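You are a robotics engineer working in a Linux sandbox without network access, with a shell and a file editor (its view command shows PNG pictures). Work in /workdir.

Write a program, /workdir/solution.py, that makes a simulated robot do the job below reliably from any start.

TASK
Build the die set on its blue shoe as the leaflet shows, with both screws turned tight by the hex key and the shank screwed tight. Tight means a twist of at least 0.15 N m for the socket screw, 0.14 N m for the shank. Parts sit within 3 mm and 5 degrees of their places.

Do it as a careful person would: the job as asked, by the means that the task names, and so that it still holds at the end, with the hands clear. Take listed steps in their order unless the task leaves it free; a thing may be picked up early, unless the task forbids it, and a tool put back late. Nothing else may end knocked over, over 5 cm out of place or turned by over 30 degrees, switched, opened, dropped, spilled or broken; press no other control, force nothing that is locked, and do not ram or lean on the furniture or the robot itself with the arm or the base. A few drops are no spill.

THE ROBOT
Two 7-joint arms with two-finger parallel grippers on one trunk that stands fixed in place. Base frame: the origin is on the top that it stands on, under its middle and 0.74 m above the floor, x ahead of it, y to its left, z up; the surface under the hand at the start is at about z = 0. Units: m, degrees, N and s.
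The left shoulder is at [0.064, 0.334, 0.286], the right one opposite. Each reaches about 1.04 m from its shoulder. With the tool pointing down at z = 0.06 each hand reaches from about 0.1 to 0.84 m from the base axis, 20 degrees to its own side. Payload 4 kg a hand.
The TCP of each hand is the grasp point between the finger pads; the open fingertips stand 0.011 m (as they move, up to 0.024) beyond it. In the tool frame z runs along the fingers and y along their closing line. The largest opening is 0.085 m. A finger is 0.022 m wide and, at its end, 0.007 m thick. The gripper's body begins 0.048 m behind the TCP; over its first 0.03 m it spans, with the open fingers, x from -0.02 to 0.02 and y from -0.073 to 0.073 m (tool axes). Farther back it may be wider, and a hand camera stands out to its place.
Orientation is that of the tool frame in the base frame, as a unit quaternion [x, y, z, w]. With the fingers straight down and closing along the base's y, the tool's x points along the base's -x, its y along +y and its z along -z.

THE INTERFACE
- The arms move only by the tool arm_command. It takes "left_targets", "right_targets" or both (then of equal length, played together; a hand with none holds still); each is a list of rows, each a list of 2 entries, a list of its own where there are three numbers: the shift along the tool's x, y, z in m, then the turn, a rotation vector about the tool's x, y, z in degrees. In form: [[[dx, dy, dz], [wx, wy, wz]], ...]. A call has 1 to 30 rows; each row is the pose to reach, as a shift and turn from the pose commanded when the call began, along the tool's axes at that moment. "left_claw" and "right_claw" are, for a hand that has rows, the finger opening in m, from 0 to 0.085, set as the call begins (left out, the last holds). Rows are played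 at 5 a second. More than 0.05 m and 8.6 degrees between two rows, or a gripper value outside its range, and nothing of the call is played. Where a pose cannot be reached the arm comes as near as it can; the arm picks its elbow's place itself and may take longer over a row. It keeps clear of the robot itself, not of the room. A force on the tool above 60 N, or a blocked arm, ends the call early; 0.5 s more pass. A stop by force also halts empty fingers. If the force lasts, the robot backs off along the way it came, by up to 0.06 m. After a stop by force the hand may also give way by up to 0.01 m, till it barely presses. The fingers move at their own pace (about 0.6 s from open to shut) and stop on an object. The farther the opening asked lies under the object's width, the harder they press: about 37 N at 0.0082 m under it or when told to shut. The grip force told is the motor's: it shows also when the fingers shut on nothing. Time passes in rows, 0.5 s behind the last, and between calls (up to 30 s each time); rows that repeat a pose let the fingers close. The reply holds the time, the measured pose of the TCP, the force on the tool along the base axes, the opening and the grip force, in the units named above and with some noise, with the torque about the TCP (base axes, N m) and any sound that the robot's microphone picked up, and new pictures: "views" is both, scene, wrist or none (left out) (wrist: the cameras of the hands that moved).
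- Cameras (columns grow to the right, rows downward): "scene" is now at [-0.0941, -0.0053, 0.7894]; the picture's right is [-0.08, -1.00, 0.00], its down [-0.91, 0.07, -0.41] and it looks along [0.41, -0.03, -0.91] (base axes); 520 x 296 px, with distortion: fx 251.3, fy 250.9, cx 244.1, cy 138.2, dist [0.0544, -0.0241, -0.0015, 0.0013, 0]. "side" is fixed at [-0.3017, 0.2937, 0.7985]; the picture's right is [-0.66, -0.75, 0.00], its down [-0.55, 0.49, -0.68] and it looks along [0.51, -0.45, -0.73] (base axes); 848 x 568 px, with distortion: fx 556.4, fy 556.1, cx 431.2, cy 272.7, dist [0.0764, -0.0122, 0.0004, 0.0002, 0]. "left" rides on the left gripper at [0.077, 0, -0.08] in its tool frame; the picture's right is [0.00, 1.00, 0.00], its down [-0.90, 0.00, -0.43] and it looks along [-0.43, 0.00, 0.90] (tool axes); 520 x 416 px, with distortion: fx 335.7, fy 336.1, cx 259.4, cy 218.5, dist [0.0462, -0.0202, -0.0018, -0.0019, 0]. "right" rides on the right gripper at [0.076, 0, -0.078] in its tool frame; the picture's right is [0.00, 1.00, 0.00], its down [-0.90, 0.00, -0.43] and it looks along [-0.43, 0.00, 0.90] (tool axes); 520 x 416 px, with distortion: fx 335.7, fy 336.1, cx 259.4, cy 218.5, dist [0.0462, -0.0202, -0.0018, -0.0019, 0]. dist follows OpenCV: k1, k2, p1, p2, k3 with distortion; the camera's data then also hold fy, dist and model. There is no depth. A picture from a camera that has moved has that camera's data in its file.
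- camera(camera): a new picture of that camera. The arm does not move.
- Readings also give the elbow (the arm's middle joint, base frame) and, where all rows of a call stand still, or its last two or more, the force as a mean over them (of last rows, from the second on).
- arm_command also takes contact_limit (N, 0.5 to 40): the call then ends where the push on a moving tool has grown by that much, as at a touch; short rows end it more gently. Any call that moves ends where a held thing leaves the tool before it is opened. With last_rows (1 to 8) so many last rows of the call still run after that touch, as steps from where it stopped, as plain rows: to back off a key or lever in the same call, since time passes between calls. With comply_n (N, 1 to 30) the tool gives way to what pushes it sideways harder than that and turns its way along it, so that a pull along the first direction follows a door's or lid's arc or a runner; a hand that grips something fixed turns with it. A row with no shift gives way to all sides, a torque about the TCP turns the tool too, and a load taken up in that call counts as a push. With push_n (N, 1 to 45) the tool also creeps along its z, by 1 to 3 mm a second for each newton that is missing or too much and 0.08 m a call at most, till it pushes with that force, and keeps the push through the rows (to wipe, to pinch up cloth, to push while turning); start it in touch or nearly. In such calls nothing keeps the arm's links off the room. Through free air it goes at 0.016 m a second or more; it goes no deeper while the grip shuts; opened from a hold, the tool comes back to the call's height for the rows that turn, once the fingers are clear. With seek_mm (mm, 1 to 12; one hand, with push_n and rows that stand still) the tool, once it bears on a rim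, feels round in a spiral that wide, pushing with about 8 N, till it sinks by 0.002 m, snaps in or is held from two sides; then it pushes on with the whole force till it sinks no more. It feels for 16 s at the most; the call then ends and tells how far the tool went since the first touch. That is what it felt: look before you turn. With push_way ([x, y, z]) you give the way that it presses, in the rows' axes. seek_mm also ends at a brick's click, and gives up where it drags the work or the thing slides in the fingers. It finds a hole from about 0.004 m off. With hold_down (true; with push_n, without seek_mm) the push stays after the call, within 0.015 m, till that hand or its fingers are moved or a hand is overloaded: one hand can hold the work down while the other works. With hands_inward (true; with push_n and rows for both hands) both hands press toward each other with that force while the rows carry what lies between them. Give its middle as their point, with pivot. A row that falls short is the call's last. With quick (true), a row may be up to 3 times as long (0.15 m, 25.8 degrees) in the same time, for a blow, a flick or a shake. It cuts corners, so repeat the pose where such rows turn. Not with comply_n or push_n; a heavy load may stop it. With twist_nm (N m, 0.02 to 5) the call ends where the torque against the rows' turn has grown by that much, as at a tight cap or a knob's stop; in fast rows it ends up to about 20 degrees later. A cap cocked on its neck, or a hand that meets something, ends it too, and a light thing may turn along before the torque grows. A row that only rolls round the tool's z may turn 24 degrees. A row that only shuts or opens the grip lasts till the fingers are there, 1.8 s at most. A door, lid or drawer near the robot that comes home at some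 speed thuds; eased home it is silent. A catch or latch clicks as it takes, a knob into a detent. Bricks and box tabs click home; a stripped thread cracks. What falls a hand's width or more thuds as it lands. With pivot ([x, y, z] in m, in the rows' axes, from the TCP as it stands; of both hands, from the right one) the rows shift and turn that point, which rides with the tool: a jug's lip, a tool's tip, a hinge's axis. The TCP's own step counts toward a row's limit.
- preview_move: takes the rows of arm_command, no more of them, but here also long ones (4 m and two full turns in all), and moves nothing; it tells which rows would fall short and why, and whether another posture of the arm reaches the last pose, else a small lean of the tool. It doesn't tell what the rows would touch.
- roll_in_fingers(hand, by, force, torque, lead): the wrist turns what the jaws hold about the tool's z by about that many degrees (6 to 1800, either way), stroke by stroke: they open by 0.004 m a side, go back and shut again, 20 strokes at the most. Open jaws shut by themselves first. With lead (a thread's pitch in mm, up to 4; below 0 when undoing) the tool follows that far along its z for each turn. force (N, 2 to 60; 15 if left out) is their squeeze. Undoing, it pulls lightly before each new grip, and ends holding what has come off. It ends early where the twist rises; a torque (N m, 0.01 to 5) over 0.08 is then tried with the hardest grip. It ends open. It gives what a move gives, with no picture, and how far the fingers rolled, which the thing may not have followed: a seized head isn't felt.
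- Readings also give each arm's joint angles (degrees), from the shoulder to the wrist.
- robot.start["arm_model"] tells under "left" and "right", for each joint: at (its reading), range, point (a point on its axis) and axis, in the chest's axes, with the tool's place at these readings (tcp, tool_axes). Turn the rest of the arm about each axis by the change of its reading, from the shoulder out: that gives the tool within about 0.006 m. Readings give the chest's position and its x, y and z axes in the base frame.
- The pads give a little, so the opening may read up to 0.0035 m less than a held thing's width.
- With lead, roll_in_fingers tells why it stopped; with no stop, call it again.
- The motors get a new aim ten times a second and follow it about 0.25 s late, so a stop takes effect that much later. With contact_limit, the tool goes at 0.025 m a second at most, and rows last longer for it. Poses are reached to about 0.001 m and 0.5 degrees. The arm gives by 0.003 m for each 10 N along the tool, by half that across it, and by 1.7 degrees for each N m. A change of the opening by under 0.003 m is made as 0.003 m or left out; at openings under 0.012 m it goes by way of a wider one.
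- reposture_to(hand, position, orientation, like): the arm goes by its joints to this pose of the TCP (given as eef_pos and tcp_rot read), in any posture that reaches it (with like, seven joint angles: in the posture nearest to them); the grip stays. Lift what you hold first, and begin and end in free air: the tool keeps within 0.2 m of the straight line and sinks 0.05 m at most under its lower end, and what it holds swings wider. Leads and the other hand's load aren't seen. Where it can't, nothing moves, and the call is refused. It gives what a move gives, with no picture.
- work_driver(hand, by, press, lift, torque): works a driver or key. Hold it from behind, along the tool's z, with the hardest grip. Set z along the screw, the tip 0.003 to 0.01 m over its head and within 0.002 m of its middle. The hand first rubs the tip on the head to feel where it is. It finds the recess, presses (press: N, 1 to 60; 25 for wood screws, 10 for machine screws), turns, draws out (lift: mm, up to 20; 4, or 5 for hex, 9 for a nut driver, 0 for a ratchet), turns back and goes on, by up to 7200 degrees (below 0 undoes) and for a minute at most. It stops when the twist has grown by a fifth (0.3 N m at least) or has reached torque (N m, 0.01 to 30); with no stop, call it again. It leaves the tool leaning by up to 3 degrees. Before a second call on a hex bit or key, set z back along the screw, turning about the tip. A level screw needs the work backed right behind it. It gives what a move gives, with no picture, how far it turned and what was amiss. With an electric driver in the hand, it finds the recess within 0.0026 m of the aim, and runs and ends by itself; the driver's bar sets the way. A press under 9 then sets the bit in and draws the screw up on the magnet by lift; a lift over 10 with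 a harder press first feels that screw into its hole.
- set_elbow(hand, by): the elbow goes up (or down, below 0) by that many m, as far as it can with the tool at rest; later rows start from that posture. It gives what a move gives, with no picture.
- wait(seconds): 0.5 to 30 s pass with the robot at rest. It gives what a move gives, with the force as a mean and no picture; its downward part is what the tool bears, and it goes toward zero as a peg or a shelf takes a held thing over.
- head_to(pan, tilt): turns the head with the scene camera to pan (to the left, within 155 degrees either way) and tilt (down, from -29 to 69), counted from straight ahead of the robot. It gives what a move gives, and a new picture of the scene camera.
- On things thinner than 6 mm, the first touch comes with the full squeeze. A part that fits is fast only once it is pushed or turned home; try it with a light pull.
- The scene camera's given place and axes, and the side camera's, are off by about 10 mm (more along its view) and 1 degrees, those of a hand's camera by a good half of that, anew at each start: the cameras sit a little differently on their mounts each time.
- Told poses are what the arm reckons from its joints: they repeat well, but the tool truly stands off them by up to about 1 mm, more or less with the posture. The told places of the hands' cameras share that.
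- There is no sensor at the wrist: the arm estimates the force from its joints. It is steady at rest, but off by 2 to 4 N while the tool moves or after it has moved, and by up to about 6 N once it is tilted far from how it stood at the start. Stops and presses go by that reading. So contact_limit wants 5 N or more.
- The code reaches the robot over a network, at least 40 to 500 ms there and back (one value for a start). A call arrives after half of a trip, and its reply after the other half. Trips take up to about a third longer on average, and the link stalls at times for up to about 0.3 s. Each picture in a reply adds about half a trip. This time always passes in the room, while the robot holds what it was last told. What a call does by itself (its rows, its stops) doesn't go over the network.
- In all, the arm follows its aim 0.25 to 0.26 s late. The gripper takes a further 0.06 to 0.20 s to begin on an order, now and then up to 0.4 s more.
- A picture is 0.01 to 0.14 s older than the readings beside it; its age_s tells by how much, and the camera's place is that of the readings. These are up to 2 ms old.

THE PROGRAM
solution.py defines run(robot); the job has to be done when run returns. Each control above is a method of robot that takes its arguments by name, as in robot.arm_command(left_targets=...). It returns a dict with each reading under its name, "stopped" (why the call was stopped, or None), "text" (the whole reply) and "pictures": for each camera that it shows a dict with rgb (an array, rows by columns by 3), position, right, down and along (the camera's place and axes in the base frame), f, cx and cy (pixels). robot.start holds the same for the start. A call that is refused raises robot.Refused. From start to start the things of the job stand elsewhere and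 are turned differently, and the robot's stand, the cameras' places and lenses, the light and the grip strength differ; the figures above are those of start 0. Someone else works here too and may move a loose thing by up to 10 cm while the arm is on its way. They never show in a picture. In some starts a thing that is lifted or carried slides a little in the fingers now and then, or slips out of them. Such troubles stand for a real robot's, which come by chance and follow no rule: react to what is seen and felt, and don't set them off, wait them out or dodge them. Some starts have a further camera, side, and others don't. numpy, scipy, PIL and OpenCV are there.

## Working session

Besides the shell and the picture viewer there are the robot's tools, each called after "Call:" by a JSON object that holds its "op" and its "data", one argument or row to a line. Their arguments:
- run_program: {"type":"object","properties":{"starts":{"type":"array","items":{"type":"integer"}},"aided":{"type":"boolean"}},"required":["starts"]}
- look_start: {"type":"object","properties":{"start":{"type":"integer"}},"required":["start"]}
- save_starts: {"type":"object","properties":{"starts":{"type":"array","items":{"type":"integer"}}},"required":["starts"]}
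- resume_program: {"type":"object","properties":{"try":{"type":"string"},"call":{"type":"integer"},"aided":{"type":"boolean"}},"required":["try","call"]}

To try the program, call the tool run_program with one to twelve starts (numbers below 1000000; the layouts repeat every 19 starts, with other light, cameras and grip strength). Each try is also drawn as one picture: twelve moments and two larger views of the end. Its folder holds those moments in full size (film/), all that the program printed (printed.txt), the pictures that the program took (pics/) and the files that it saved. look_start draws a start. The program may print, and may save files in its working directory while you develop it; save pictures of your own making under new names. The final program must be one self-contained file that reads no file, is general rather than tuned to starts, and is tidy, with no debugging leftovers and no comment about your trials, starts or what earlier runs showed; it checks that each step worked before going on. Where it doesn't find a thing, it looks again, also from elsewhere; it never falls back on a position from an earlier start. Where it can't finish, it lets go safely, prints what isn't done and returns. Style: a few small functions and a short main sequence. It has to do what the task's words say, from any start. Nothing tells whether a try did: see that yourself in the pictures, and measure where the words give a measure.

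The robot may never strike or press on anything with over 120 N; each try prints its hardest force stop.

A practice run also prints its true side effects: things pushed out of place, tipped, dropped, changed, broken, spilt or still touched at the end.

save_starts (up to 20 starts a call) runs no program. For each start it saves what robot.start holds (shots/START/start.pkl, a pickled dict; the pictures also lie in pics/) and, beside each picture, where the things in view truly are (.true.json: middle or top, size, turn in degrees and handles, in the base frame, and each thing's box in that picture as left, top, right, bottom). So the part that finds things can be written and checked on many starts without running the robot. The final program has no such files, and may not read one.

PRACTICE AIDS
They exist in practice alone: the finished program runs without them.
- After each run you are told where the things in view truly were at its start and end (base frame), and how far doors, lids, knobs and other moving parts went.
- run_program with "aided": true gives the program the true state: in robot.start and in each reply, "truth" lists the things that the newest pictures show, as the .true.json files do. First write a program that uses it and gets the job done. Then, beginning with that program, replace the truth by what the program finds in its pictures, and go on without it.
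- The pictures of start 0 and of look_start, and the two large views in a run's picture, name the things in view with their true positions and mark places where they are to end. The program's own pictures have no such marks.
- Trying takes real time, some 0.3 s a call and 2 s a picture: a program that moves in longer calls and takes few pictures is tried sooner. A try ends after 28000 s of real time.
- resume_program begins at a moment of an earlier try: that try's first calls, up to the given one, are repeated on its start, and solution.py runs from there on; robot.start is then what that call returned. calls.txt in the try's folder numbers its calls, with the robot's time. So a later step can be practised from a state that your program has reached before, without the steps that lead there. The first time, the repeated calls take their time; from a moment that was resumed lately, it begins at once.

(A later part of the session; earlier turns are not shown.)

```bash
cd /workdir; cat dev/b_arm.py
```

```text
# ---------------------------------------------------------------- the arms

OPEN = 0.085
STILL = [[0, 0, 0], [0, 0, 0]]
CHANCE = np.random.default_rng(0)
HAND_BODY = [slab(38, 86, -100, -66, 8), slab(36, 56, -66, -48), slab(20, 36, -120, -82, at=(-43, 0)),
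             slab(26, 28, -111, -85, at=(79, 0), lean=turn(y=-25)), slab(36, 14, -122, -102, at=(52, 0)),
             rod(78, -160, -99), slab(50, 92, -172, -133, 8, at=(58, 0)), rod(86, -310, -160)]
BODY_POINTS = np.concatenate([skin(solid, max(0.015, min(solid.half) * 0.75)) for solid in HAND_BODY])


def fingertip(opening):
    """How far the fingertips stand beyond the TCP."""
    return np.interp(opening, [0, 0.016, 0.035, 0.048, 0.06, 0.07, OPEN],
                     [0.024, 0.0244, 0.0232, 0.0214, 0.019, 0.0164, 0.011])


def bar(start, end, width):
    """A link of a finger between two pivots (their y and z in the tool's frame)."""
    frame = shift(0, *(start + end) / 2 * MM) @ turn(x=heading(end - start)) @ turn(y=90)
    return Solid(frame, np.array([7, norm(end - start) / 2 + 7, width / 2]) * MM, 7 * MM)


def finger_solids(opening):
    tip, gap = fingertip(opening) / MM, opening / 2 / MM
    root, joint, heel, knuckle, drive = np.array([(13, -77), (gap + 7.5, tip - 44.5), (gap + 25.5, tip - 51),
                                                  (min(56 + gap / 3, 62), -63.5 - 0.56 * gap), (36, -83)])
    finger = [slab(22, 7.5, tip - 38, tip, at=(0, gap + 3.75)), slab(15, 7, tip - 38, tip - 6, at=(0, gap + 10)),
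              bar(root, joint, 38), bar(joint, heel, 27), bar(heel, knuckle, 27), bar(knuckle, drive, 14)]
    return finger + placed(turn(z=180), finger)


@cache
def finger_points(millimetres):
    return np.concatenate([skin(solid, 0.012) for solid in finger_solids(millimetres * MM)])


def outline(opening, load=()):
    """Points on the fingers and on what they carry, in the tool's frame."""
    return np.concatenate([finger_points(round(opening / MM))] + [skin(solid, 0.011) for solid in load])


class Arm:
    def __init__(self, robot, name):
        self.robot, self.name = robot, name
        self.side = 1 if name == "left" else -1
        model = robot.start["arm_model"][name]
        points = np.array(model["point"]) + robot.start["chest position"]
        self.shoulder = np.array([*points[0, :2], points[1, 2]])
        self.upper, self.fore = norm(points[3] - points[1]), norm(points[5] - points[3])
        self.hand = norm(np.array(model["tcp"]) - model["point"][5])
        self.base = link(self.shoulder * [1, 1, 0], self.shoulder + UP * 0.06, 0.058)
        self.wound = model["at"][6] * model["axis"][6][2]
        self.mount = self.load = self.grip = self.hold = None
        self.winding, self.retries = 168, 0
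        self.read(robot.start)
        self.home, self.camera = self.pose, inv(self.pose) @ camera_pose(robot.start["pictures"][name])

    def read(self, reply):
        self.pose = shift(*reply[f"{self.name}_eef_pos"])
        self.pose[:3, :3] = Rotation.from_quat(reply[f"{self.name}_tcp_rot"]).as_matrix()
        self.opening = reply[f"{self.name}_grip_width"]
        self.joints = reply[f"{self.name}_joint angles"]
        self.elbow = np.array(reply[f"{self.name}_elbow"])
        if self.load:
            self.load.pose = self.pose @ self.grip
        return reply

    def is_at(self, pose, within):
        miss = inv(self.pose) @ pose
        return max(norm(miss[:3, 3]), 0.1 * norm(np.radians(rotvec(miss)))) < within

    def wrist(self, pose):
        return pose[:3, 3] - self.hand * pose[:3, 2]

    def posture(self, pose):
        """The lean, bend, roll, nod and spin of the joints for a tool pose with the elbow up, and the elbow's place."""
        way = self.wrist(pose) - self.shoulder
        bend = np.arccos(np.clip((way @ way - self.upper ** 2 - self.fore ** 2) / (2 * self.upper * self.fore), -1, 1))
        lean = np.arctan2(norm(way[:2]), way[2])
        lean -= np.arctan2(self.fore * np.sin(bend), self.upper + self.fore * np.cos(bend))
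        upper_arm = turn(z=heading(way)) @ turn(y=np.degrees(lean))
        rest = (upper_arm @ turn(y=np.degrees(bend)))[:3, :3].T @ pose[:3, :3]
        angles = (np.degrees(lean), np.degrees(bend), heading(rest[:, 2]),
                  np.degrees(np.arccos(np.clip(rest[2, 2], -1, 1))), heading([rest[2, 0], -rest[2, 1]]))
        return angles, self.shoulder + upper_arm[:3, 2] * self.upper

    def slack(self, pose):
        """How many degrees the posture for a pose keeps from the nearest limit or stretched joint."""
        lean, bend, roll, nod, spin = self.posture(pose)[0]
        return min(lean + 2, bend - 15, 143 - bend, 120 - abs(roll), nod - 10, 113 - nod, self.winding - abs(spin))

    def solids(self, pose, elbow):
        return ([self.base, link(self.shoulder, elbow, 0.058), link(elbow, self.wrist(pose), 0.055)]
                + placed(pose, HAND_BODY + finger_solids(self.opening)))

    def clearance(self, poses, points, solids):
        """The least room between the solids and this arm at any of the poses; points are those of outline()."""
        poses = np.array(poses)
        places, axes = poses[:, None, :3, 3], poses[:, :3, :3].transpose(0, 2, 1)
        spine = places + np.outer([0.04, -0.04, -0.12, -0.2, -0.28], UP) @ axes
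        joints = np.array([[self.wrist(pose), self.posture(pose)[1], self.shoulder] for pose in poses])
        limbs = np.linspace(joints[:, :2], joints[:, 1:], 8)
        tips, body = places + points @ axes, places + BODY_POINTS @ axes
        room = min(body[..., 2].min() - 0.004, distance(limbs, solids).min() - 0.06)
        for solid in solids + [self.base]:
            near = distance(spine, [solid]).min(1) < 0.15
            if near.any():
                room = min(room, distance(tips[near], [solid]).min(), distance(body[near], [solid]).min() - 0.002)
        return room

    def polar(self, pose):
        """A tool pose as the wrist's bearing and reach from the shoulder, the height, the tilt and the spin."""
        way = self.wrist(pose) - self.shoulder
        own = turn(z=-heading(way)) @ pose
        tilt = swing(-UP, own[:3, 2])
        return np.array([heading(way), norm(way[:2]), pose[2, 3], *rotvec(tilt)[:2], heading((tilt.T @ own)[:, 0])])

    def unpolar(self, bearing, reach, height, tilt_x=0.0, tilt_y=0.0, spin=0.0):
        pose = turn(z=bearing) @ turn(tilt_x, tilt_y) @ downward((0, 0, 0), spin)
        place = self.shoulder + apply(turn(z=bearing), [reach, 0, 0]) + self.hand * pose[:3, 2]
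        return shift(place[0], place[1], height) @ pose

    def arc(self, start, end):
        """Poses that lead round the shoulder from one pose to another, a row apart."""
        first, last = self.polar(start), self.polar(end)
        probe = [self.unpolar(*state) for state in np.linspace(first, last, 7)]
        steps = [inv(a) @ b for a, b in zip(probe, probe[1:])]
        pace = 0.028 if self.load else 0.046
        count = int(6 * max(max(norm(step[:3, 3]) / pace, norm(rotvec(step)) / 8) for step in steps)) + 1
        return [self.unpolar(*state) for state in np.linspace(first, last, count + 1)[1:]]

    def courses(self, start, goal, points, roundabout):
        """The poses at which a way may bend: straight over the start, maybe one with the arm drawn in, and
        straight over the goal. Roundabout ones are picked by chance."""
        for drawn_in, floor in product((False, True), (0.07, 0.1, 0.135, 0.17, 0.22, 0.29, 0.04)):
            floors = CHANCE.uniform(0.02, 0.25, 2) if roundabout else (floor, floor)
            stops = [shift(z=max(low - apply(pose, points)[:, 2].min(), 0)) @ pose
                     for pose, low in zip((start, goal), floors)]
            near, far = sorted(map(self.polar, stops), key=lambda state: state[1])
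            middle = near + (far - near) * (CHANCE.random(6) if roundabout else 0.7)
            if roundabout:
                middle[1:3] = CHANCE.uniform((0.3, 0.12), (0.55, 0.42))
                middle[3:] *= CHANCE.random(3) < 0.7
            else:
                middle[1] = 0.38
            yield [stops[0], self.unpolar(*middle), stops[1]] if drawn_in or roundabout else stops

    def route(self, start, goal, points, solids, roundabout=False):
        """A roomy way up from the start, across and down to the goal; None if there is none."""
        best, most, tightest = None, 0.003, min(self.clearance([start], points, solids) - 0.001, 0.001)
        for stops in self.courses(start, goal, points, roundabout):
            across = [pose for a, b in zip(stops, stops[1:]) for pose in self.arc(a, b)]
            if min(map(self.slack, across)) < min(self.slack(start), 0):
                continue
            halves = [line(a, b, 0.03)[0] for a, b in zip(stops[:1] + across, across)]
            free = self.clearance(across + halves, points, solids)
            if (free > most and self.clearance(line(start, stops[0], 0.015), points, solids) > tightest
                    and self.clearance(line(stops[-1], goal, 0.015), points, solids) > 0.001):
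                best, most = line(start, stops[0]) + across + line(stops[-1], goal), free + 0.002
            if most > 0.017:
                break
        return best

    def rows(self, poses):
        rows, last = [], np.zeros(3)
        for pose in poses:
            step = inv(self.pose) @ pose
            angle = rotvec(step)
            last = min(angle, angle * (1 - 360 / max(norm(angle), 1e-9)), key=lambda a: norm(a - last))
            rows.append([step[:3, 3].tolist(), last.tolist()])
        return rows

    def can_follow(self, *legs):
        rows = self.rows([pose for leg in legs for pose in leg[::-int(np.ceil(len(leg) / (30 // len(legs))))][::-1]])
        return "fall short" not in self.robot.preview_move(**{f"{self.name}_targets": rows})["text"]

    def command(self, rows, opening=None, **options):
        """Plays the rows; tells why they were stopped, if they were."""
        if opening is not None:
            options[f"{self.name}_claw"] = float(np.clip(opening, 0, OPEN))
        stopped = self.read(self.robot.arm_command(**{f"{self.name}_targets": rows}, **options))["stopped"] or ""
        if self.load and ("left the tool" in stopped or self.opening < 0.003):
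            raise Trouble(f"the {self.load.kind} slipped out of the fingers")
        return stopped

    def follow(self, poses, opening=None):
        """Goes through the poses in free air; tells whether the arm could reach the last."""
        for first in range(0, len(poses), 29):
            chunk = poses[first:first + 29]
            stopped = self.command(self.rows(chunk + chunk[-1:]), opening)
            if not stopped and not self.is_at(chunk[-1], 0.0015):
                stopped = self.command(self.rows(line(self.pose, chunk[-1], 0.01)))
            if stopped:
                raise Trouble(f"the {self.name} arm was {stopped}")
            if not self.is_at(chunk[-1], 0.004):
                return False
        return True

    def move(self, goal, opening=None, step=0.04):
        if not self.follow(line(self.pose, goal, step), opening):
            raise Trouble(f"the {self.name} arm did not get there")

    def travel(self, goal, solids):
        """Goes to the goal round the solids, if there is a way; tells whether it got there."""
        points = outline(self.opening, placed(self.grip, self.load.shape.solids) if self.load else [])
        if self.slack(goal) > 0 and self.clearance([goal], points, solids) > 0.001:
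            for attempt in range(10):
                way = self.route(self.pose, goal, points, solids, roundabout=attempt > 0)
                if way and self.can_follow(way) and self.follow(way):
                    self.raise_elbow()
                    return True
        return False

    def feel(self, goal, force, step=0.005):
        """Goes straight to the goal, or till it meets that force; tells whether it did."""
        return bool(self.command(self.rows(line(self.pose, goal, step)), contact_limit=force))

    def fingers(self, opening):
        self.command([STILL], opening)

    def push(self, force, rows=10, **options):
        """Presses straight down with that force."""
        self.command([STILL] * rows, push_n=force, push_way=(-self.pose[2, :3]).tolist(), **options)

    def raise_elbow(self):
        """Brings the elbow back up to where the plans expect it."""
        if self.posture(self.pose)[1][2] > self.elbow[2] + 0.012:
            self.read(self.robot.set_elbow(hand=self.name, by=0.2))

    def face_front(self):
        """Turns the shoulder round if it reaches out backward, where it would soon come to the end of its range."""
        if abs(self.joints[2]) > 90:
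            lean, bend, _, nod, _ = self.posture(self.pose)[0]
            self.read(self.robot.reposture_to(
                hand=self.name, position=self.pose[:3, 3].tolist(),
                orientation=Rotation.from_matrix(self.pose[:3, :3]).as_quat().tolist(),
                like=[-self.side * self.polar(self.pose)[0], lean, 0, bend, 0, nod, self.joints[6]]))
```

```bash
cd /workdir; cat dev/c_eyes.py
```

```text
# ---------------------------------------------------------------- pictures

def colour_maps(rgb):
    """How much each pixel is of each colour (0 to 1), judged against the wood of the bench."""
    r, g, b = cv2.split(np.log(cv2.GaussianBlur(np.float32(rgb), (0, 0), 0.7) + 12))
    tones = np.dstack([r - g, b - g, (r + g + b) / 3])
    wood = tones[(abs(tones[..., 0] - 0.22) < 0.17) & (abs(tones[..., 1] + 0.35) < 0.25) & (tones[..., 2] > 4.3)]
    wood = np.median(np.float32([*wood[::23], (0.17, -0.29, 4.9)]), axis=0)
    richness = np.clip((wood[0] - wood[1]) / 0.47, 0.6, 1.1)
    warm, cool, light = cv2.split((tones - wood) / np.float32([richness, richness, 1]))
    red = np.clip((warm + 0.5 * cool - 0.09) / 0.1, 0, 1)
    blue = np.clip((-warm - 0.22) / 0.1, 0, 1)
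    dark = np.clip((-light - 0.8) / 0.6, 0, 1) * np.clip((cool + 0.12) / 0.12, 0, 1) * (1 - red)
    steel = np.clip((0.5 * cool - 0.8 * warm - 0.15 * np.clip(light, -0.25, 0.3) - 0.1) / 0.07, 0, 1)
    grey = np.maximum(steel * (1 - red), dark)
    glare = np.clip((light - 0.3) / 0.1, 0, 1) * (1 - red)
    brass = np.maximum(np.clip((-warm - np.maximum(0.53 * cool, 0.3 * cool) - 0.035) / 0.04, 0, 1), glare) * (1 - blue)
    return {"grey": grey, "dark": dark, "blue": (blue + grey) / 2, "red": red, "brass": brass}


class View:
    """A picture freed of its distortion, the place of its camera, and the solids that stood in the way."""

    def __init__(self, picture, blockers, told, mount=None):
        self.lens = np.array([[picture["f"], 0, picture["cx"]], [0, picture.get("fy", picture["f"]), picture["cy"]], UP])
        self.size, self.blockers = picture["rgb"].shape[1::-1], blockers
        distortion = np.array(picture.get("dist", np.zeros(5)), float)
        maps = cv2.initUndistortRectifyMap(self.lens, distortion, None, self.lens, self.size, cv2.CV_32FC1)
        self.rgb = cv2.remap(picture["rgb"], *maps, cv2.INTER_CUBIC, borderMode=cv2.BORDER_REPLICATE)
        self.frame = cv2.remap(np.ones(self.rgb.shape[:2], np.float32), *maps, cv2.INTER_NEAREST)
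        self.colours, self.told = colour_maps(self.rgb), told
        self.correct(np.zeros(6) if mount is None else mount)

    def correct(self, mount):
        self.pose = self.told @ shift(*mount[:3]) @ turn(*mount[3:])
        self.place, self.projection = self.pose[:3, 3], self.lens @ inv(self.pose)[:3]

    def carry(self, motion):
        """Moves the camera, and with it what stood in its way."""
        self.told, self.blockers = motion @ self.pose, placed(motion, self.blockers)
        self.correct(np.zeros(6))

    def pixels(self, points):
        own = apply(self.projection, points)
        return own[..., :2] / np.maximum(own[..., 2:], 0.01)

    def ground(self, pixels):
        ways = np.c_[pixels, np.ones(len(pixels))] @ (self.pose[:3, :3] @ inv(self.lens)).T
        return self.place - ways * self.place[2] / np.minimum(ways[:, 2:], -0.05)

    def in_the_way(self, solids):
        """The solids and the robot, less what carries the camera."""
        return [solid for solid in solids + self.blockers if distance(self.place, [solid]) > 0.022]

    def sees(self, points, solids):
        """Which of the points are in the picture and hidden by none of the solids."""
        sight, size = np.linspace(points.mean(0), self.place, 30), np.ptp(points, axis=0).max()
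        solids = [solid for solid in self.in_the_way(solids) if distance(sight, [solid]).min() < size + 0.02]
        length = norm(sight[-1] - sight[0])
        steps = np.geomspace(0.0025, length - 0.03, 36)
        probes = points[:, None] + (self.place - points[:, None]) * steps[:, None] / length
        clear = (distance(probes, solids) > 0.03 * steps - 0.0005).all(1)
        return clear & (sample(self.frame, self.pixels(points)[None])[0] > 0.99)

    def uncovered(self, solids):
        """1 where the picture shows neither the robot nor any of the solids."""
        mask = self.frame.copy()
        for solid in self.in_the_way(solids):
            points = skin(solid._replace(half=solid.half + 0.002), max(solid.half) / (2 if max(solid.half) < 0.1 else 12))
            points = points[(points - self.place) @ self.pose[:3, 2] > 0.02]
            if len(points):
                cv2.fillConvexPoly(mask, cv2.convexHull(np.int32(np.clip(self.pixels(points), -9999, 9999))), 0)
        return mask

    def from_above(self, image, area, level):
        """The image as a map of an area at that level."""
        plane = (shift(z=level) @ area.corner)[:, [0, 1, 3]] * [CELL, CELL, 1]
        return cv2.warpPerspective(image, self.projection @ plane, area.cells,
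                                   flags=cv2.INTER_LINEAR | cv2.WARP_INVERSE_MAP)


def sample(image, pixels):
    return cv2.remap(image, np.float32(pixels), None, cv2.INTER_LINEAR)


def calibrate(views):
    """How a hand's camera truly sits on its mount: its views must then agree on the grain of the bench top."""
    sift = cv2.SIFT_create(1500, contrastThreshold=0.008, enable_precise_upscale=True)
    found = [sift.detectAndCompute(cv2.cvtColor(view.rgb, cv2.COLOR_RGB2GRAY), None) for view in views]
    spots = [np.array([spot.pt for spot in keys]) for keys, _ in found]
    pairs = []
    for i, j in combinations(range(len(views)), 2):
        matches = cv2.BFMatcher().knnMatch(found[i][1], found[j][1], k=2)
        one, two = np.reshape([(a.queryIdx, a.trainIdx) for a, b in matches if a.distance < 0.8 * b.distance],
                              (-1, 2)).astype(int).T
        near = norm(views[i].ground(spots[i][one]) - views[j].ground(spots[j][two]), axis=1) < 0.03
        pairs.append((views[i], spots[i][one[near]], views[j], spots[j][two[near]]))

    def gaps(mount):
        for view in views:
            view.correct(mount)
        return np.concatenate([(a.ground(one) - b.ground(two))[:, :2].ravel() for a, one, b, two in pairs])

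    mount = np.zeros(6)
    for scale in (0.004, 0.001, 0.0004):
        mount = least_squares(gaps, mount, loss="cauchy", f_scale=scale, x_scale=[1, 1, 1, 200, 200, 200]).x
    gaps(mount)
    return mount


# ---------------------------------------------------------------- finding things

CELL, SPAN = 0.002, 160
Area = namedtuple("Area", "corner cells")
IN_RACK = {"thin pillar": 0.006, "thick pillar": 0.006, "hex key": 0.005}


@cache
def rims(kind):
    """Points on a kind's rims, each with a second one a little farther along."""
    shape = KINDS[kind]
    loops = [(frame @ shift(z=end * half[2]), half[:2] - shape.bevel * MM, corner - shape.bevel * MM)
             for frame, half, corner in shape.solids for end in (-1, 1)]
    loops += [(shift(x * MM, y * MM, z * MM), np.full(2, d / 2 * MM), d / 2 * MM) for x, y, z, d in shape.rings]
    pairs = []
    for frame, half, corner in loops:
        angles = np.radians(np.arange(1, 362, 2))
        ways = np.c_[np.cos(angles), np.sin(angles)]
        loop = np.sign(ways) * (half - corner) + ways * corner
        along = np.r_[0, np.cumsum(norm(np.diff(loop, axis=0), axis=1))]
        stops = np.linspace(0, along[-1], int(np.clip(along[-1] / 0.003, 16, 80)), endpoint=False)[:, None] + [0, 1e-4]
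        pairs.append(apply(frame, np.stack([*(np.interp(stops, along, column) for column in loop.T), 0 * stops], -1)))
    return np.concatenate(pairs)


def contours(thing, eye):
    """A thing's rims, and the lines along which its sides turn away from the eye."""
    pairs = [apply(thing.pose, rims(thing.kind))]
    for frame, half, corner in thing.solids:
        across = np.cross(UP, apply(inv(frame), eye))
        stops = np.linspace(-half[2], half[2], int(np.clip(half[2] / 0.0015, 3, 40)))[1:-1, None] + [0, 1e-4]
        for way in (across, -across):
            edge = np.sign(way) * (half - corner) + way / max(norm(way), 1e-9) * corner
            pairs.append(apply(frame, edge + stops[..., None] * UP))
    return np.concatenate(pairs)


def edge_profiles(view, things, solids, motions):
    """How strong an edge the picture shows across each visible contour point, at quarter-pixel steps,
    and by how many such steps each of the motions moves that point."""
    pairs = np.concatenate([contours(thing, view.place) for thing in things])
    pairs = pairs[view.sees(pairs[:, 0], solids + [solid for thing in things for solid in thing.solids])]
    if not len(pairs):
        return np.zeros((0, 2 * SPAN + 1)), np.zeros((0, len(motions)))
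    spots, ahead = view.pixels(pairs[:, 0]), view.pixels(pairs[:, 1])
    normals = (ahead - spots)[:, ::-1] * [1, -1] / norm(ahead - spots, axis=1, keepdims=True)
    strip = sample(np.float32(view.rgb), spots[:, None] + normals[:, None] * np.arange(-SPAN - 4, SPAN + 5)[:, None] / 4)
    step = norm((strip[:, 8:] - strip[:, :-8]) @ [[1 / 3, 2, 0], [1 / 3, -2, -2], [1 / 3, 0, 2]], axis=-1)
    step /= uniform_filter1d(strip.mean(-1), 49)[:, 4:-4] + 25
    rates = [((view.pixels(apply(motion, pairs[:, 0])) - spots) * normals).sum(1) * 4 for motion in motions]
    return step / (step + 0.4), np.transpose(rates)


def fit(things, views, solids, frame, freedom, reach, angle):
    """Moves the things together, by up to reach and angle about the frame's free axes, onto the edges in the views.
    Tells how plainly the views show their edges there."""
    limits = np.diag(np.repeat([reach, angle], 3))[np.array(freedom) > 0]
    trials = np.array(list(product(np.linspace(-1, 1, 11), repeat=len(limits))))

    def motion(step):
        return frame @ shift(*step[:3]) @ turn(*step[3:]) @ inv(frame)

    for _ in range(3):
        parts = [edge_profiles(view, things, solids, [motion(limit / 10) for limit in limits]) for view in views]
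        strength, rates = (np.concatenate(part) for part in zip(*parts))
        if len(strength) < 12:
            return 0.0
        blurred = maximum_filter1d(strength, 1 + 2 * int(np.abs(rates).sum(1).mean() / 2))
        stops = np.clip(np.rint(10 * trials @ rates.T).astype(int) + SPAN, 0, 2 * SPAN)
        scores = blurred[np.arange(len(strength)), stops].mean(1) - 0.01 * (trials ** 2).sum(1)
        step = motion(trials[scores.argmax()] @ limits)
        for thing in things:
            thing.pose = step @ thing.pose
        limits = limits / 3.5
    edges = strength[:, SPAN - 2:SPAN + 3].max(1) - np.median(strength[:, SPAN - 40:SPAN + 41], axis=1)
    return edges.sum() / max(len(edges), 22 * len(views))


def template(thing):
    """Weights for a map from above: above zero on the thing, below zero round it."""
    cells = np.arange(-int(0.1 / CELL), int(0.1 / CELL) + 1) * CELL
    grid = np.stack(np.meshgrid(cells, cells, np.linspace(0, thing.middle[2] * 2, 12)), -1)
    gap = distance(grid, thing.solids).min(-1)
    on, round_it = gap < 0.0005, (gap > 0.002) & (gap < 0.008)
    for x, y, _, diameter in thing.shape.rings if thing.upright else ():
        on &= norm(grid[:, :, 0, :2] - [x * MM, y * MM], axis=-1) > diameter / 2 * MM
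    rim = int(np.abs(cells)[round_it.any(0) | round_it.any(1)].max() * 1.2 / CELL) + 1
    middle = slice(max(len(cells) // 2 - rim, 0), len(cells) // 2 + rim + 1)
    return np.float32(on / on.sum() - round_it / round_it.sum())[middle, middle]


def candidates(kind, tilt, views, masks, area):
    """The few poses in which the colours of the views speak most for such a thing, with their scores."""
    level = 0 if tilt else IN_RACK.get(kind, 0)
    model = resting(kind, (0, 0), 0, tilt, level)
    face = model.solids[0]
    height = face.frame[2, 3] + (face.half[2] if face.frame[2, 2] > 0.9 else 0)
    maps = sum(view.from_above(np.dstack([view.colours[model.shape.colour] * mask, mask]), area, height)
               for view, mask in zip(views, masks))
    field, weights = (maps[..., 0] + 0.03) / (maps[..., 1] + 0.1), template(model)
    yaws = np.arange(0, 360 if model.lying else model.shape.symmetry or 1, 10)
    turns = [cv2.getRotationMatrix2D((len(weights) // 2,) * 2, -float(yaw), 1) for yaw in yaws]
    scores = np.array([cv2.filter2D(field, -1, cv2.warpAffine(weights, each, weights.shape)) for each in turns])
    best = scores.max(0)
    peaks = np.argwhere((best == maximum_filter(best, 11)) & (best > 0.25))
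    for row, column in sorted(peaks, key=lambda peak: -best[tuple(peak)])[:4]:
        place, there = apply(area.corner, [column * CELL, row * CELL, 0]), scores[:, row, column]
        for step in range(0, len(yaws), 3):
            index = (there.argmax() + step) % len(yaws)
            if step == 18 or there[index] > 0.85 * there.max():
                yield there.max(), resting(kind, place, heading(area.corner[:, 0]) + yaws[index], tilt, level)


def best_views(thing, views, solids):
    probes = apply(thing.pose, rims(thing.kind)[::5, 0])
    shown = [view.sees(probes, solids).mean() / norm(view.place - thing.middle) ** 2 for view in views]
    return [views[i] for i in np.argsort(shown)[::-1][:4] if shown[i] > 0]


def refine(things, views, solids, reach=0.004, angle=6.0):
    """Fits things that rest on the bench as one to the best few views of them."""
    lead, views = things[0], best_views(things[0], views, solids)
    freedom = 1, 1, 0, 0, 0, bool(lead.shape.symmetry) or lead.lying
    return fit(things, views, solids, shift(*lead.middle), freedom, reach, angle) if views else 0.0


def find(kind, views, solids, area):
    """A thing of that kind in the area, apart from the solids; None if the views show none."""
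    masks = [view.uncovered(solids) for view in views]
    guesses = [guess for tilt in KINDS[kind].rests for guess in candidates(kind, tilt, views, masks, area)]
    found, most = None, 0.055
    for score, thing in sorted(guesses, key=lambda guess: -guess[0]):
        if score * 0.45 > most:
            score *= refine([thing], views, solids, 0.004, 12 if thing.lying else 6)
            found, most = (thing, score) if score > most else (found, most)
    return found


def fit_leaflet(leaflet, views, reach, angle):
    """Moves the leaflet to where the views show white paper just inside its rim, and none just outside."""
    sheet, along, ends = leaflet.shape.solids[0], np.linspace(-1, 1, 15), np.ones(15)
    rim = np.c_[np.r_[along, along, ends, -ends], np.zeros(60), np.r_[ends, -ends, along, along]]
    images = [np.dstack([view.rgb[..., 2], view.uncovered([])]) for view in views]
    for scale in (1, 0.3, 0.1):
        bands = apply(sheet.frame, np.concatenate([rim * (sheet.half + side * scale * reach / 7) for side in (-1, 1)]))
        poses = [leaflet.pose @ shift(x * reach, y * reach) @ turn(z=yaw * angle)
                 for x, y, yaw in product(np.linspace(-scale, scale, 11), repeat=3)]
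        points, contrast = np.array([apply(pose, bands) for pose in poses]), 0
        for view, image in zip(views, images):
            inside, outside = np.split(sample(image, view.pixels(points)), 2, axis=1)
            contrast += ((inside - outside)[..., 0] * (inside * outside)[..., 1]).sum(1)
        leaflet.pose = poses[contrast.argmax()]


def tint(things, views, solids):
    """How much the top of the first thing has its colour in the views."""
    top = skin(things[0].solids[0], 0.004)
    top = top[top[:, 2] > top[:, 2].max() - 0.003]
    solids = solids + [solid for thing in things[1:] for solid in thing.solids]
    tones = [sample(view.colours[things[0].shape.colour], view.pixels(top)[None])[0, view.sees(top, solids)]
             for view in best_views(things[0], views, solids)]
    return np.concatenate(tones + [[0.0]]).mean()


def copies(things):
    return [Thing(thing.kind, thing.pose) for thing in things]


def shows(views, things, solids):
    """Whether the views show the things about where they are thought to be; if so, fits them to the views."""
    near, far = copies(things), copies(things)
    fits = (refine(near, views, solids), near), (refine(far, views, solids, 0.013, 18) - 0.04, far)
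    plain, seen = max(fits, key=lambda pair: pair[0])
    if plain < 0.14 or plain < 0.2 and tint(seen, views, solids) < 0.3:
        return False
    for thing, better in zip(things, seen):
        thing.pose = better.pose
    return True
```

```bash
cd /workdir; sed -n 1,270p dev/d_bench.py
```

```text
# ---------------------------------------------------------------- the bench

HEAD_POST = [rod(104, 0, 80), slab(180, 60, 78, 110, 8, at=(-20, 0)),
             link(np.array([0.03, 0, 0.1]), np.array([-0.09, 0, 0.8]), 0.028)]
# From the shoe as it stands at first: the wall, the shelf on it, and the tins and cartons under that.
BACK = [slab(3000, 100, 0, 2000, at=(0, 520)), slab(3000, 200, 725, 1000, at=(0, 380)),
        slab(3000, 150, 0, 210, at=(0, 395))]
ANYTHING = slab(1100, 560, 0, 125, at=(0, -50))
RACKS = {"thin pillar": [slab(150, 36, 0, 23, at=(56, 0)), slab(196, 24, 0, 8, at=(56, 0))],
         "hex key": [slab(130, 36, 0, 34, at=(-36, 0)), slab(176, 24, 0, 8, at=(-36, 0))]}
STOCK = ["hex key", "spring", "spring", "stripper plate", "top plate", "die block", "thick pillar", "thin pillar",
         "shank", "screw", "screw", "punch", "bush"]


class Bench:
    """What is known of the things on the bench, and the two arms that work at it."""

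    def __init__(self, robot):
        self.robot, self.arms = robot, [Arm(robot, "left"), Arm(robot, "right")]
        self.fixed, self.racks = list(HEAD_POST), {}
        self.loose, self.die, self.glimpses = [], [], []
        self.frame = self.leaflet = self.stand = None
        self.working = self.arms[0]

    @property
    def idle(self):
        return self.arms[self.working is self.arms[0]]

    def solids(self, *but):
        things = [thing for thing in self.loose + self.die if thing not in but]
        return self.fixed + sum(self.racks.values(), []) + [solid for thing in things for solid in thing.solids]

    def obstacles(self, arm, *but):
        """What is in an arm's way once it is the working one."""
        other, pose = (self.idle, self.idle.pose) if arm is self.working else (self.working, self.working.home)
        return self.solids(*but) + other.solids(pose, other.posture(pose)[1])

    def view(self, camera, picture=None):
        picture = picture or self.robot.camera(camera=camera)["pictures"][camera]
        blockers = [solid for arm in self.arms for solid in arm.solids(arm.pose, arm.elbow)]
        for arm in self.arms:
            if arm.name == camera:
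                return View(picture, blockers, arm.pose @ arm.camera, arm.mount)
        return View(picture, blockers, camera_pose(picture))

    def try_to_go(self, arm, goal):
        self.use(arm)
        return arm.is_at(goal, 0.001) or arm.travel(goal, self.obstacles(arm))

    def go(self, arm, goal):
        if not self.try_to_go(arm, goal):
            raise Trouble(f"the {arm.name} arm has no clear way")

    def use(self, arm):
        """Sends the other arm home."""
        if self.working is not arm:
            self.go(self.working, self.working.home)
            self.working = arm

    def send_idle(self, goals):
        """Brings the idle arm to the first of the goals that it can reach, clear of the working hand as that turns."""
        arm = self.working
        solids = self.solids() + arm.solids(arm.pose, arm.elbow) + placed(arm.pose, [rod(280, -170, 0)])
        if not any(room(self.idle, goal, 0, OPEN, solids) > 0.003 and self.idle.travel(goal, solids) for goal in goals):
            raise Trouble(f"the {self.idle.name} arm has no clear way")

    def dismiss_idle(self):
        if not self.idle.is_at(self.idle.home, 0.01):
            self.send_idle([self.idle.home])


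def find_bearings(bench):
    """Finds the shoe with the head camera: the bench is laid out square to it."""
    area, view = Area(shift(0.05, -0.5), (300, 500)), bench.view("scene", bench.robot.start["pictures"]["scene"])
    for pan in (0, 25, -25, None):
        shoe = find("shoe", [view], [], area)
        if shoe:
            bench.frame = shoe.pose @ turn(z=0 if shoe.pose[0, 1] > 0 else 180)
            bench.fixed += placed(bench.frame, BACK)
            return
        if pan is not None:
            view = bench.view("scene", bench.robot.head_to(pan=pan, tilt=60)["pictures"]["scene"])
    raise Trouble("the shoe was not found")


def spread_arms(bench):
    """Gives each arm a home out to its side, as far as the wall allows, and sends it there. An arm near the wall
    is not to wind its wrist far, for it would then swing its elbow out."""
    solids = bench.fixed + placed(bench.frame, [ANYTHING, slab(1100, 200, 0, 265, at=(0, 385))])
    for arm in sorted(bench.arms, key=lambda arm: -abs(arm.pose[1, 3])):
        if distance(arm.shoulder, placed(bench.frame, BACK[:1])) < 0.5:
            arm.winding = 130
        bearing, *_, spin = arm.polar(arm.pose @ turn(z=0.6 * arm.wound))
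        arm.move(arm.unpolar(bearing, 0.38, 0.32, spin=spin), OPEN)
        arm.raise_elbow()
        arm.face_front()
        if not any(arm.travel(arm.unpolar(bearing * arm.side, 0.38, 0.32), solids)
                   for bearing in (70, 45, 20, 0, -10, -20, -30)):
            raise Trouble(f"the {arm.name} arm has no room")
        arm.home = arm.pose


def find_leaflet(bench):
    bench.leaflet = Thing("leaflet", bench.frame @ shift(y=0.29))
    reply = bench.robot.head_to(pan=heading(bench.leaflet.middle), tilt=55)
    fit_leaflet(bench.leaflet, [bench.view("scene", reply["pictures"]["scene"])], 0.14, 12)


def sweep(bench, arm, offset):
    """Pictures from above of all that lies on an arm's side of the bench."""
    poses, rings = [], [(0.36, 0.26, 0, -20), (0.32, 0.27)]
    for bearing in (40, 5, -30, -60, -85):
        poses += [arm.unpolar((bearing + offset) * arm.side, *ring) for ring in rings]
        rings.reverse()
    if arm.mount is None:
        place = (*bench.frame[:2, 3], 0.17)
        poses += [downward(place, heading(place - arm.shoulder) + spin * arm.side, pitch)
                  for spin, pitch in ((95, -12), (0, 0), (-95, 0))]
    bench.use(arm)
    arm.fingers(OPEN)
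    views = [bench.view(arm.name) for pose in poses if bench.try_to_go(arm, pose)]
    if arm.mount is None:
        arm.mount = calibrate(views)
    return views


def take_stock(bench, views):
    """Brings what is known of the things up to date with the views; tells the kinds that are missing."""
    area = Area(bench.frame @ shift(-0.58, -0.34), (580, 295))
    if not bench.die or not shows(views, bench.die, bench.solids(*bench.die)):
        shoe = find("shoe", views, bench.fixed, area)
        if not shoe:
            return ["shoe"]
        step = shoe.pose @ inv(bench.die[0].pose) if bench.die else None
        bench.die = [shoe] + [Thing(thing.kind, step @ thing.pose) for thing in bench.die[1:]]
    bench.loose = [thing for thing in bench.loose if shows(views, [thing], bench.solids(thing))]
    missing = []
    for kind, count in Counter(STOCK).items():
        for _ in range(count - sum(thing.kind == kind for thing in bench.loose + bench.die)):
            thing = find(kind, views, bench.solids(), area)
            if not thing:
                missing.append(kind)
                continue
            bench.loose.append(thing)
            if kind in RACKS and kind not in bench.racks and thing.upright:
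                bench.racks[kind] = placed(shift(*thing.pose[:2, 3]) @ turn(*rotvec(bench.frame)), RACKS[kind])
    return missing


def survey(bench):
    """Looks the bench over, and again from elsewhere while something is missing."""
    views, bench.glimpses, fixed = bench.glimpses, [], bench.fixed
    for offset in (0, -15):
        if not bench.die:
            unsure = placed(bench.leaflet.pose @ shift(0, -0.02, 0.01), bench.leaflet.shape.solids)
            bench.fixed = fixed + unsure + placed(bench.frame, [ANYTHING])
        for arm in sorted(bench.arms, key=lambda arm: arm is not bench.working):
            views += sweep(bench, arm, offset)
        if not bench.die:
            fit_leaflet(bench.leaflet, views, 0.04, 4)
            fixed = fixed + [solid._replace(half=solid.half + [0.01, 0.002, 0]) for solid in bench.leaflet.solids]
        bench.fixed = fixed
        if not take_stock(bench, views):
            return


# ---------------------------------------------------------------- taking and setting down

# Where a thing is held: how far up its axis, how wide it is there, and how far the fingers reach below that (mm).
HOLDS = {"die block": (8, 48, 6), "bush": (12, 20, 4.5), "stripper plate": (6, 48, 4.5), "screw": (42, 13, 5.5),
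         "thin pillar": (85, 16, 10), "thick pillar": (85, 20, 10), "spring": (38, 30, 10), "top plate": (6, 40, 4.5),
         "punch": (51, 16, 8), "shank": (43, 20, 14), "hex key": (108, 16, 20)}
ON_SHAFT, LEANING = (64, 6.3), (-20, -30, -40, 40, 50, 60)
PLAY, LIFT, HOVER, STAND_DEPTH = 0.009, 0.045, 0.012, 0.029
Grasp = namedtuple("Grasp", "pick grip hold width bother")
Plan = namedtuple("Plan", "arm grasp opening goal")


def closings(thing, anyhow):
    """How the fingers can close on a thing: the height on its axis and the width there (mm), and the tool's yaw."""
    height, width = ON_SHAFT if thing.kind == "hex key" and thing.lying else HOLDS[thing.kind][:2]
    if not thing.lying and not thing.shape.symmetry:
        return [(height, width, yaw) for yaw in range(0, 360, 15)]
    ways, length = [(height, width, 0)] + [(height, 60, 90)] * (width == 48), thing.height / MM
    if anyhow and thing.lying:
        ways += [(length / 2, length, 90)] * int(length < 70)
        for height in (0.55 * length, 0.2 * length):
            body = min(thing.shape.solids, key=lambda solid: distance(UP * height * MM, [solid]))
            ways.append((height, 2 * body.half[1] / MM, 0))
    along = heading(thing.pose[:, 2 if thing.lying else 0])
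    return [(height, width, along + yaw + flip) for height, width, yaw in ways for flip in (0, 180)]


def grasps(thing, pitches, anyhow):
    """Tool poses with the lowest corner of the pads just under a hold. A rod that is only to be got out of a tight
    place may also be taken askew, so that the closing fingers turn it, or with the hand leaning to one side."""
    twists = list(product((0, 20, -20), (0, 10, -10))) if anyhow and thing.lying else [(0, 0)]
    for (height, width, yaw), pitch, (skew, roll) in product(closings(thing, anyhow), pitches, twists):
        point, corner = apply(thing.pose, UP * height * MM), [-0.011 * np.sign(pitch), 0, fingertip(width * MM)]
        under = min(HOLDS[thing.kind][2] * MM, point[2] - 0.0005 - 0.00025 * abs(roll))
        hand = (shift(*point) @ turn(z=yaw) @ shift(corner[0] * np.cos(np.radians(2 * pitch)), 0, -under)
                @ turn(x=180 + roll) @ turn(y=pitch) @ shift(*np.negative(corner)))
        pose = thing.pose if thing.pose[2, 2] > -0.9 else shift(*thing.pose[:3, 3]) @ turn(z=yaw + 90) @ turn(x=180)
        if not (roll and width > 25):
            yield Grasp(shift(*point) @ turn(z=skew) @ shift(*-point) @ hand, inv(hand) @ pose, height * MM, width * MM,
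                        abs(skew) / 2 + abs(roll) * (4 if width < 12 else 1) + 5 * (width != HOLDS[thing.kind][1]))


def span(thing, grasp):
    """How wide the fingers have to be to come down round a thing."""
    points = np.concatenate([skin(solid, 0.004) for solid in thing.solids])
    own = apply(inv(grasp.pick), points - np.outer([0, 0.005, 0.01, 0.02], UP)[:, None])
    between = (abs(own[..., 0]) < 0.013) & (own[..., 2] < fingertip(grasp.width) + 0.002)
    return 2 * abs(own[..., 1][between]).max(initial=grasp.width / 2)


def awkwardness(arm, pose):
    """Leaning is awkward, most of all with the camera low; so are a wound wrist and a long or short reach.
    After a mishap chance has a say, so that another way is tried."""
    lean, (_, reach, *_, spin) = np.degrees(np.arcsin(pose[2, 0])), arm.polar(pose)
    return (lean ** 2 / (40 if lean > 0 else 20) + abs(spin) / 10 + 60 * abs(reach - 0.42) + 300 * max(reach - 0.6, 0)
            + 8 * max(arm.retries - 1, 0) * CHANCE.random())


def room(arm, pose, rise, opening, solids):
    """How much room the hand has at a pose and straight above it; none if the arm cannot be there."""
    poses = line(shift(z=rise + 0.01) @ pose, pose, 0.015)
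    if min(arm.slack(pose), arm.slack(poses[0])) < 2:
        return 0.0
    return arm.clearance(poses, outline(opening), solids)


def plans(bench, thing, goals, rise, pitches, anyhow=False):
    """The ways to take a thing and bring it, from rise above, down to one of the goals; the easiest first."""
    def cost(arm, grasp):
        lean = np.degrees(np.arcsin((goals[0] @ inv(grasp.grip))[2, 0]))
        return (awkwardness(arm, grasp.pick) + lean ** 2 / (40 if lean > 0 else 10) + grasp.bother
                + 10 * (arm is not bench.working))

    picks = [(arm, grasp) for grasp in grasps(thing, pitches, anyhow) for arm in bench.arms
             if (goals[0] @ inv(grasp.grip))[2, 2] < -0.2 and arm.slack(grasp.pick) > 2]
    picks.sort(key=lambda pick: cost(*pick))
    solids, measured = {arm: bench.obstacles(arm, thing) for arm in bench.arms}, {}
    for (least, most), (index, (arm, grasp)) in product([(0.006, 9), (0.002, 0.006), (-9, 0.002)], enumerate(picks)):
        if index not in measured:
            opening = span(thing, grasp) + PLAY - 0.003 * anyhow
            measured[index] = opening, room(arm, grasp.pick, LIFT, opening, solids[arm])
        opening, free = measured[index]
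        if free < 0.0005 or not least < free - grasp.bother / 5 * MM <= most:
            continue
        for goal in sorted(goals, key=lambda goal: awkwardness(arm, goal @ inv(grasp.grip))):
            place = goal @ inv(grasp.grip)
            if room(arm, place, rise, grasp.width + PLAY, solids[arm]) > 0.001:
                load = outline(grasp.width, placed(grasp.grip, thing.shape.solids))
                carry = arm.route(shift(z=LIFT) @ grasp.pick, shift(z=rise) @ place, load, solids[arm])
                if carry:
                    yield Plan(arm, grasp, opening, goal), carry + [place]
                    break


def choose(bench, *task):
    """The easiest plan that the robot can follow, or None."""
    for plan, carry in islice(plans(bench, *task), 25):
        arm, pick = plan.arm, plan.grasp.pick
        bench.use(arm)
        way = arm.route(arm.pose, shift(z=LIFT) @ pick, outline(plan.opening), bench.obstacles(arm))
        if way and arm.can_follow(way + [pick], carry):
            return plan
    return None
```

```bash
cd /workdir; sed -n 270,520p dev/d_bench.py
```

```text
def close_on(arm, pick, width, kind):
    """Comes down from over a thing and grips it; for a thin one the fingertips go right down to the bench."""
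    opening = arm.opening
    arm.move(shift(z=LIFT * 0.8) @ pick)
    if arm.feel(shift(z=-0.0025 * (width < 0.012)) @ pick, 9) and arm.pose[2, 3] > pick[2, 3] + 0.0025:
        raise Trouble(f"the fingers met something on their way to the {kind}")
    arm.fingers(0)
    if not max(width - 0.004, 0.003) < arm.opening < opening - 0.004:
        raise Trouble(f"the fingers missed the {kind}")


def take(bench, thing, plan):
    arm, grasp, before = plan.arm, plan.grasp, thing.pose
    arm.fingers(plan.opening)
    bench.go(arm, shift(z=LIFT) @ grasp.pick)
    bench.loose.remove(thing)
    views = [bench.view(arm.name)]
    if not shows(views, [thing], bench.solids()):
        bench.glimpses = views
        raise Trouble(f"the {thing.kind} is not where it was")
    if thing.kind == "hex key" and thing.upright:
        bench.stand = shift(*(thing.pose if bench.stand is None else bench.stand)[:3, 3]) @ turn(*rotvec(thing.pose))
    pick = thing.pose @ inv(before) @ grasp.pick
    close_on(arm, pick, grasp.width, thing.kind)
    miss = inv(arm.pose) @ pick
    arm.load, arm.hold = thing, grasp.hold
    arm.grip = shift(*miss[:3, 3] * [1, 0, 1]) @ turn(y=rotvec(miss)[1]) @ grasp.grip
    arm.move(shift(z=LIFT) @ arm.pose, step=0.015)


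def let_go(arm, rise=LIFT):
    """Opens the fingers and lifts them; from under the key's handle they first draw back."""
    back = 0.04 * (arm.load is not None and arm.load.kind == "hex key" and not by_handle(arm))
    arm.load = None
    arm.fingers(arm.opening + PLAY)
    if back:
        arm.move(arm.pose @ shift(z=-back), step=0.02)
    arm.move(shift(z=rise) @ arm.pose, step=0.02)


def by_handle(arm):
    """Whether the hand holds the key by its handle, which hides the shaft from that hand's camera."""
    return arm.load.kind == "hex key" and arm.hold > 0.1


def check_grip(arm, views):
    """Corrects the grip if the views show that the load has slid or swung in the fingers."""
    pads = shift(*apply(arm.load.pose, UP * arm.hold)) @ turn(z=heading(arm.pose[:, 1]) - 90)
    held, slid = copies([arm.load] * 2)
    freedom, least = ((1, 0, 1, 1, 1, 0), 0.1) if by_handle(arm) else ((0, 0, 1, 0, 1, 0), 0.18)
    if fit([slid], views, [], pads, freedom, 0.01, 12) > max(fit([held], views, [], pads, freedom, 0.001, 1) + 0.02, least):
        arm.load.pose = slid.pose
    elif by_handle(arm):
        arm.load.pose = held.pose
    arm.grip = inv(arm.pose) @ arm.load.pose


def bring(bench, arm, goals, rise):
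    """Brings the load to that height over the first of the goals that it can be put at; tells which."""
    for goal in goals:
        pose = goal @ inv(arm.grip)
        if (room(arm, pose, rise, arm.opening + PLAY, bench.obstacles(arm)) > 0
                and bench.try_to_go(arm, shift(z=rise) @ pose)):
            return goal
    raise Trouble(f"the {arm.load.kind} cannot be brought to its place")


def easiest(arm, goals):
    return sorted(goals, key=lambda goal: awkwardness(arm, goal @ inv(arm.grip)))


def hover(bench, arm, goal, height):
    """Brings the load to that height over a goal, and tells the view from there. That shows how the load sits in
    the fingers, but for a screw, which it sees end on, and for the key's shaft under its handle."""
    bench.go(arm, shift(z=height) @ goal @ inv(arm.grip))
    view = bench.view(arm.name)
    if arm.load.kind != "screw" and not by_handle(arm):
        check_grip(arm, [view])
    return view


def line_up(bench, arm, seat, height):
    """Brings the load over a seat (a pose in the shoe's frame) and tells where that truly is, by a look at the shoe
    from there or, if the load hides it, from beside."""
    for aside in (0, 0.06, -0.06):
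        goal = shift(*arm.pose[:3, 1] * aside) @ bench.die[0].pose @ seat
        view = hover(bench, arm, goal, height + HOVER)
        if shows([view], bench.die, bench.solids(*bench.die) + arm.load.solids):
            goal = bench.die[0].pose @ seat
            if aside:
                bench.go(arm, shift(z=height + HOVER) @ goal @ inv(arm.grip))
            return goal
    raise Trouble("the shoe is not where it was")


def post_idle_arm(bench):
    """Brings the idle arm from its home to where its camera sees the die from the side."""
    idle, middle = bench.idle, apply(bench.die[0].pose, UP * 0.1)
    if idle.is_at(idle.home, 0.01):
        posts = [downward(middle, yaw, pitch) @ shift(z=-back)
                 for yaw, pitch, back in product(range(0, 360, 15), (65, -35), (0.2, 0.25, 0.3))]
        bench.send_idle(sorted(posts, key=lambda post: 300 * norm(post[:3, 3] - middle) - idle.slack(post)))


def line_up_key(bench, arm, seat):
    """Lines the key up with a seat on the die. On the way the idle arm looks at it from the side, before and after
    a quarter turn, to measure how it sits in the fingers; and so again as long as it is found to have slid."""
    for _ in range(6):
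        bench.go(arm, shift(z=HOVER) @ bench.die[0].pose @ seat @ turn(z=-90) @ inv(arm.grip))
        post_idle_arm(bench)
        first, turned, tip = bench.view(bench.idle.name), arm.pose, arm.grip[:3, 3]
        goal = line_up(bench, arm, seat, 0)
        second, die = bench.view(bench.idle.name), copies(bench.die)
        refine(die, [second], bench.solids(*bench.die) + arm.load.solids)
        agree = bench.die[0].pose @ inv(die[0].pose)
        first.carry(arm.pose @ inv(turned) @ agree)
        second.carry(agree)
        check_grip(arm, [first, second])
        if norm(arm.grip[:3, 3] - tip) < 0.0017:
            break
    return goal


def sink(arm, goal, depth, free, firm=False, seek=False):
    """Lowers the load into a guide of that depth till it is free above the goal; backs out if it does not get there."""
    def left():
        return arm.load.pose[2, 3] - goal[2, 3]

    def tool(height):
        return shift(z=height) @ goal @ inv(arm.grip)

    arm.move(tool(depth + 0.005), step=0.005)
    arm.feel(tool(free or -0.003), 8, 0.004)
    if seek and left() > depth - 0.0015:
        arm.push(12, seek_mm=3)
    if free + 0.0015 < left() < depth - 0.0015:
        arm.feel(shift(z=free - left() - 0.003) @ arm.pose, 30 if firm else 12, 0.003)
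    if left() < free + 0.003:
        return True
    arm.move(shift(z=depth + HOVER - left()) @ arm.pose, step=0.01)
    return False


def scatter(count):
    """A shift that spirals outward with the count, to try beside a place that was missed."""
    return turn(z=137.5 * count) @ shift(0.0006 * np.sqrt(max(count, 0))) @ turn(z=-137.5 * count)


def lower(bench, arm, goal):
    """Lowers the load from just over a goal till it bears, and lets go."""
    thing = arm.load
    arm.feel(shift(z=-0.002) @ goal @ inv(arm.grip), 7, 0.003)
    thing.pose = shift(*thing.pose[:2, 3], goal[2, 3]) @ turn(*rotvec(goal))
    bench.loose.append(thing)
    let_go(arm)


def stow_key(bench, arm):
    for attempt in range(9):
        stand, rise = bench.stand @ scatter(attempt - 1), STAND_DEPTH + HOVER
        if by_handle(arm):
            over = shift(*apply(bench.die[0].pose, UP * 0.065))
            line_up_key(bench, arm, inv(bench.die[0].pose) @ over @ turn(z=45 - arm.polar(over @ inv(arm.grip))[5]))
            if not bench.try_to_go(arm, shift(z=rise) @ stand @ inv(arm.grip)):
                bench.dismiss_idle()
        goal = bring(bench, arm, [stand @ turn(z=yaw) for yaw in (0, 20, -20, 180, 160, -160)], rise)
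        hover(bench, arm, goal, rise)
        if sink(arm, goal, STAND_DEPTH, 0.012):
            return lower(bench, arm, goal)
    raise Trouble("the hex key does not go into its stand")


def set_down(bench, arm, goal):
    hover(bench, arm, goal, LIFT)
    lower(bench, arm, goal)


def open_places(bench, thing, tilt):
    """Poses for a thing with that tilt at a few open places on the bench, the roomiest and nearest first."""
    grid = apply(bench.frame, list(product(np.arange(-0.36, 0.37, 0.02), np.arange(-0.18, 0.15, 0.02), [0.01])))
    free = np.minimum(distance(grid, bench.solids(thing) + [arm.base for arm in bench.arms]), 0.11)
    reach = np.min([norm((grid - arm.shoulder)[:, :2], axis=1) for arm in bench.arms], axis=0)
    worth = np.where((free > 0.05) & (reach > 0.28), free - 0.08 * norm(grid - thing.middle, axis=1), -1)
    spots = [thing.middle]
    for index in np.argsort(-worth):
        if worth[index] > -1 and len(spots) < 7 and norm(grid[index] - spots, axis=1).min() > 0.06:
            spots.append(grid[index])
    return [[resting(thing.kind, spot, yaw, tilt).pose for yaw in range(0, 360, 30)] for spot in spots[1:]]


def take_for(bench, thing, goals, rise, pitches):
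    """Takes a thing so that it can be brought down to one of the goals, if need be by way of an open place."""
    plan = choose(bench, thing, goals, rise, pitches)
    start, tilt = thing.pose, np.degrees(np.arccos(np.clip(thing.pose[2, 2], -1, 1)))
    for poses in [] if plan or thing.kind == "hex key" and thing.upright else open_places(bench, thing, tilt):
        stops = []
        for thing.pose in poses:
            stops += [thing.pose for _ in islice(plans(bench, thing, goals, rise, pitches), 2, 3)]
        thing.pose = start
        detour = stops and choose(bench, thing, stops, LIFT, range(-40, 61, 10), True)
        if detour:
            take(bench, thing, detour)
            set_down(bench, detour.arm, detour.goal)
            plan = choose(bench, thing, goals, rise, pitches)
            break
    if not plan:
        raise Trouble(f"the {thing.kind} cannot be reached")
    take(bench, thing, plan)
    return plan


def pick_out(bench, kind):
    """The loose thing of that kind that has the most room round it."""
    things = [thing for thing in bench.loose if thing.kind == kind]
    if not things:
        raise Trouble(f"the {kind} was not found")
    return max(things, key=lambda thing: distance(thing.middle, bench.solids(thing)))


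def pick_up_key(bench):
    """Puts the key back in its stand if it lies on the bench."""
    key = pick_out(bench, "hex key")
    if key.lying:
        plan = take_for(bench, key, [bench.stand, bench.stand @ turn(z=180)], LIFT, LEANING)
        bench.stand = plan.goal
        stow_key(bench, plan.arm)


def fetch(bench, kind, goals, rise):
    """Takes a thing of that kind for one of the goals, and tells the plan. What stands on its head is laid down first.
    Of what lies on its side, thin pins go in from a leaning hand; the rest is stood up first."""
    thing = pick_out(bench, kind)
    if not thing.upright and not thing.lying:
        plan = take_for(bench, thing, sum(open_places(bench, thing, 86), []), LIFT, LEANING)
        set_down(bench, plan.arm, plan.goal)
    if thing.lying and kind in ("screw", "punch"):
        return take_for(bench, thing, goals, rise, LEANING)
    if thing.lying:
        plan = take_for(bench, thing, sum(open_places(bench, thing, 0), []), LIFT, LEANING)
        set_down(bench, plan.arm, plan.goal)
    return take_for(bench, thing, goals, rise, (0,) if kind in ("hex key", "shank") else (0, 15, -15, 30, -30, 40))
```

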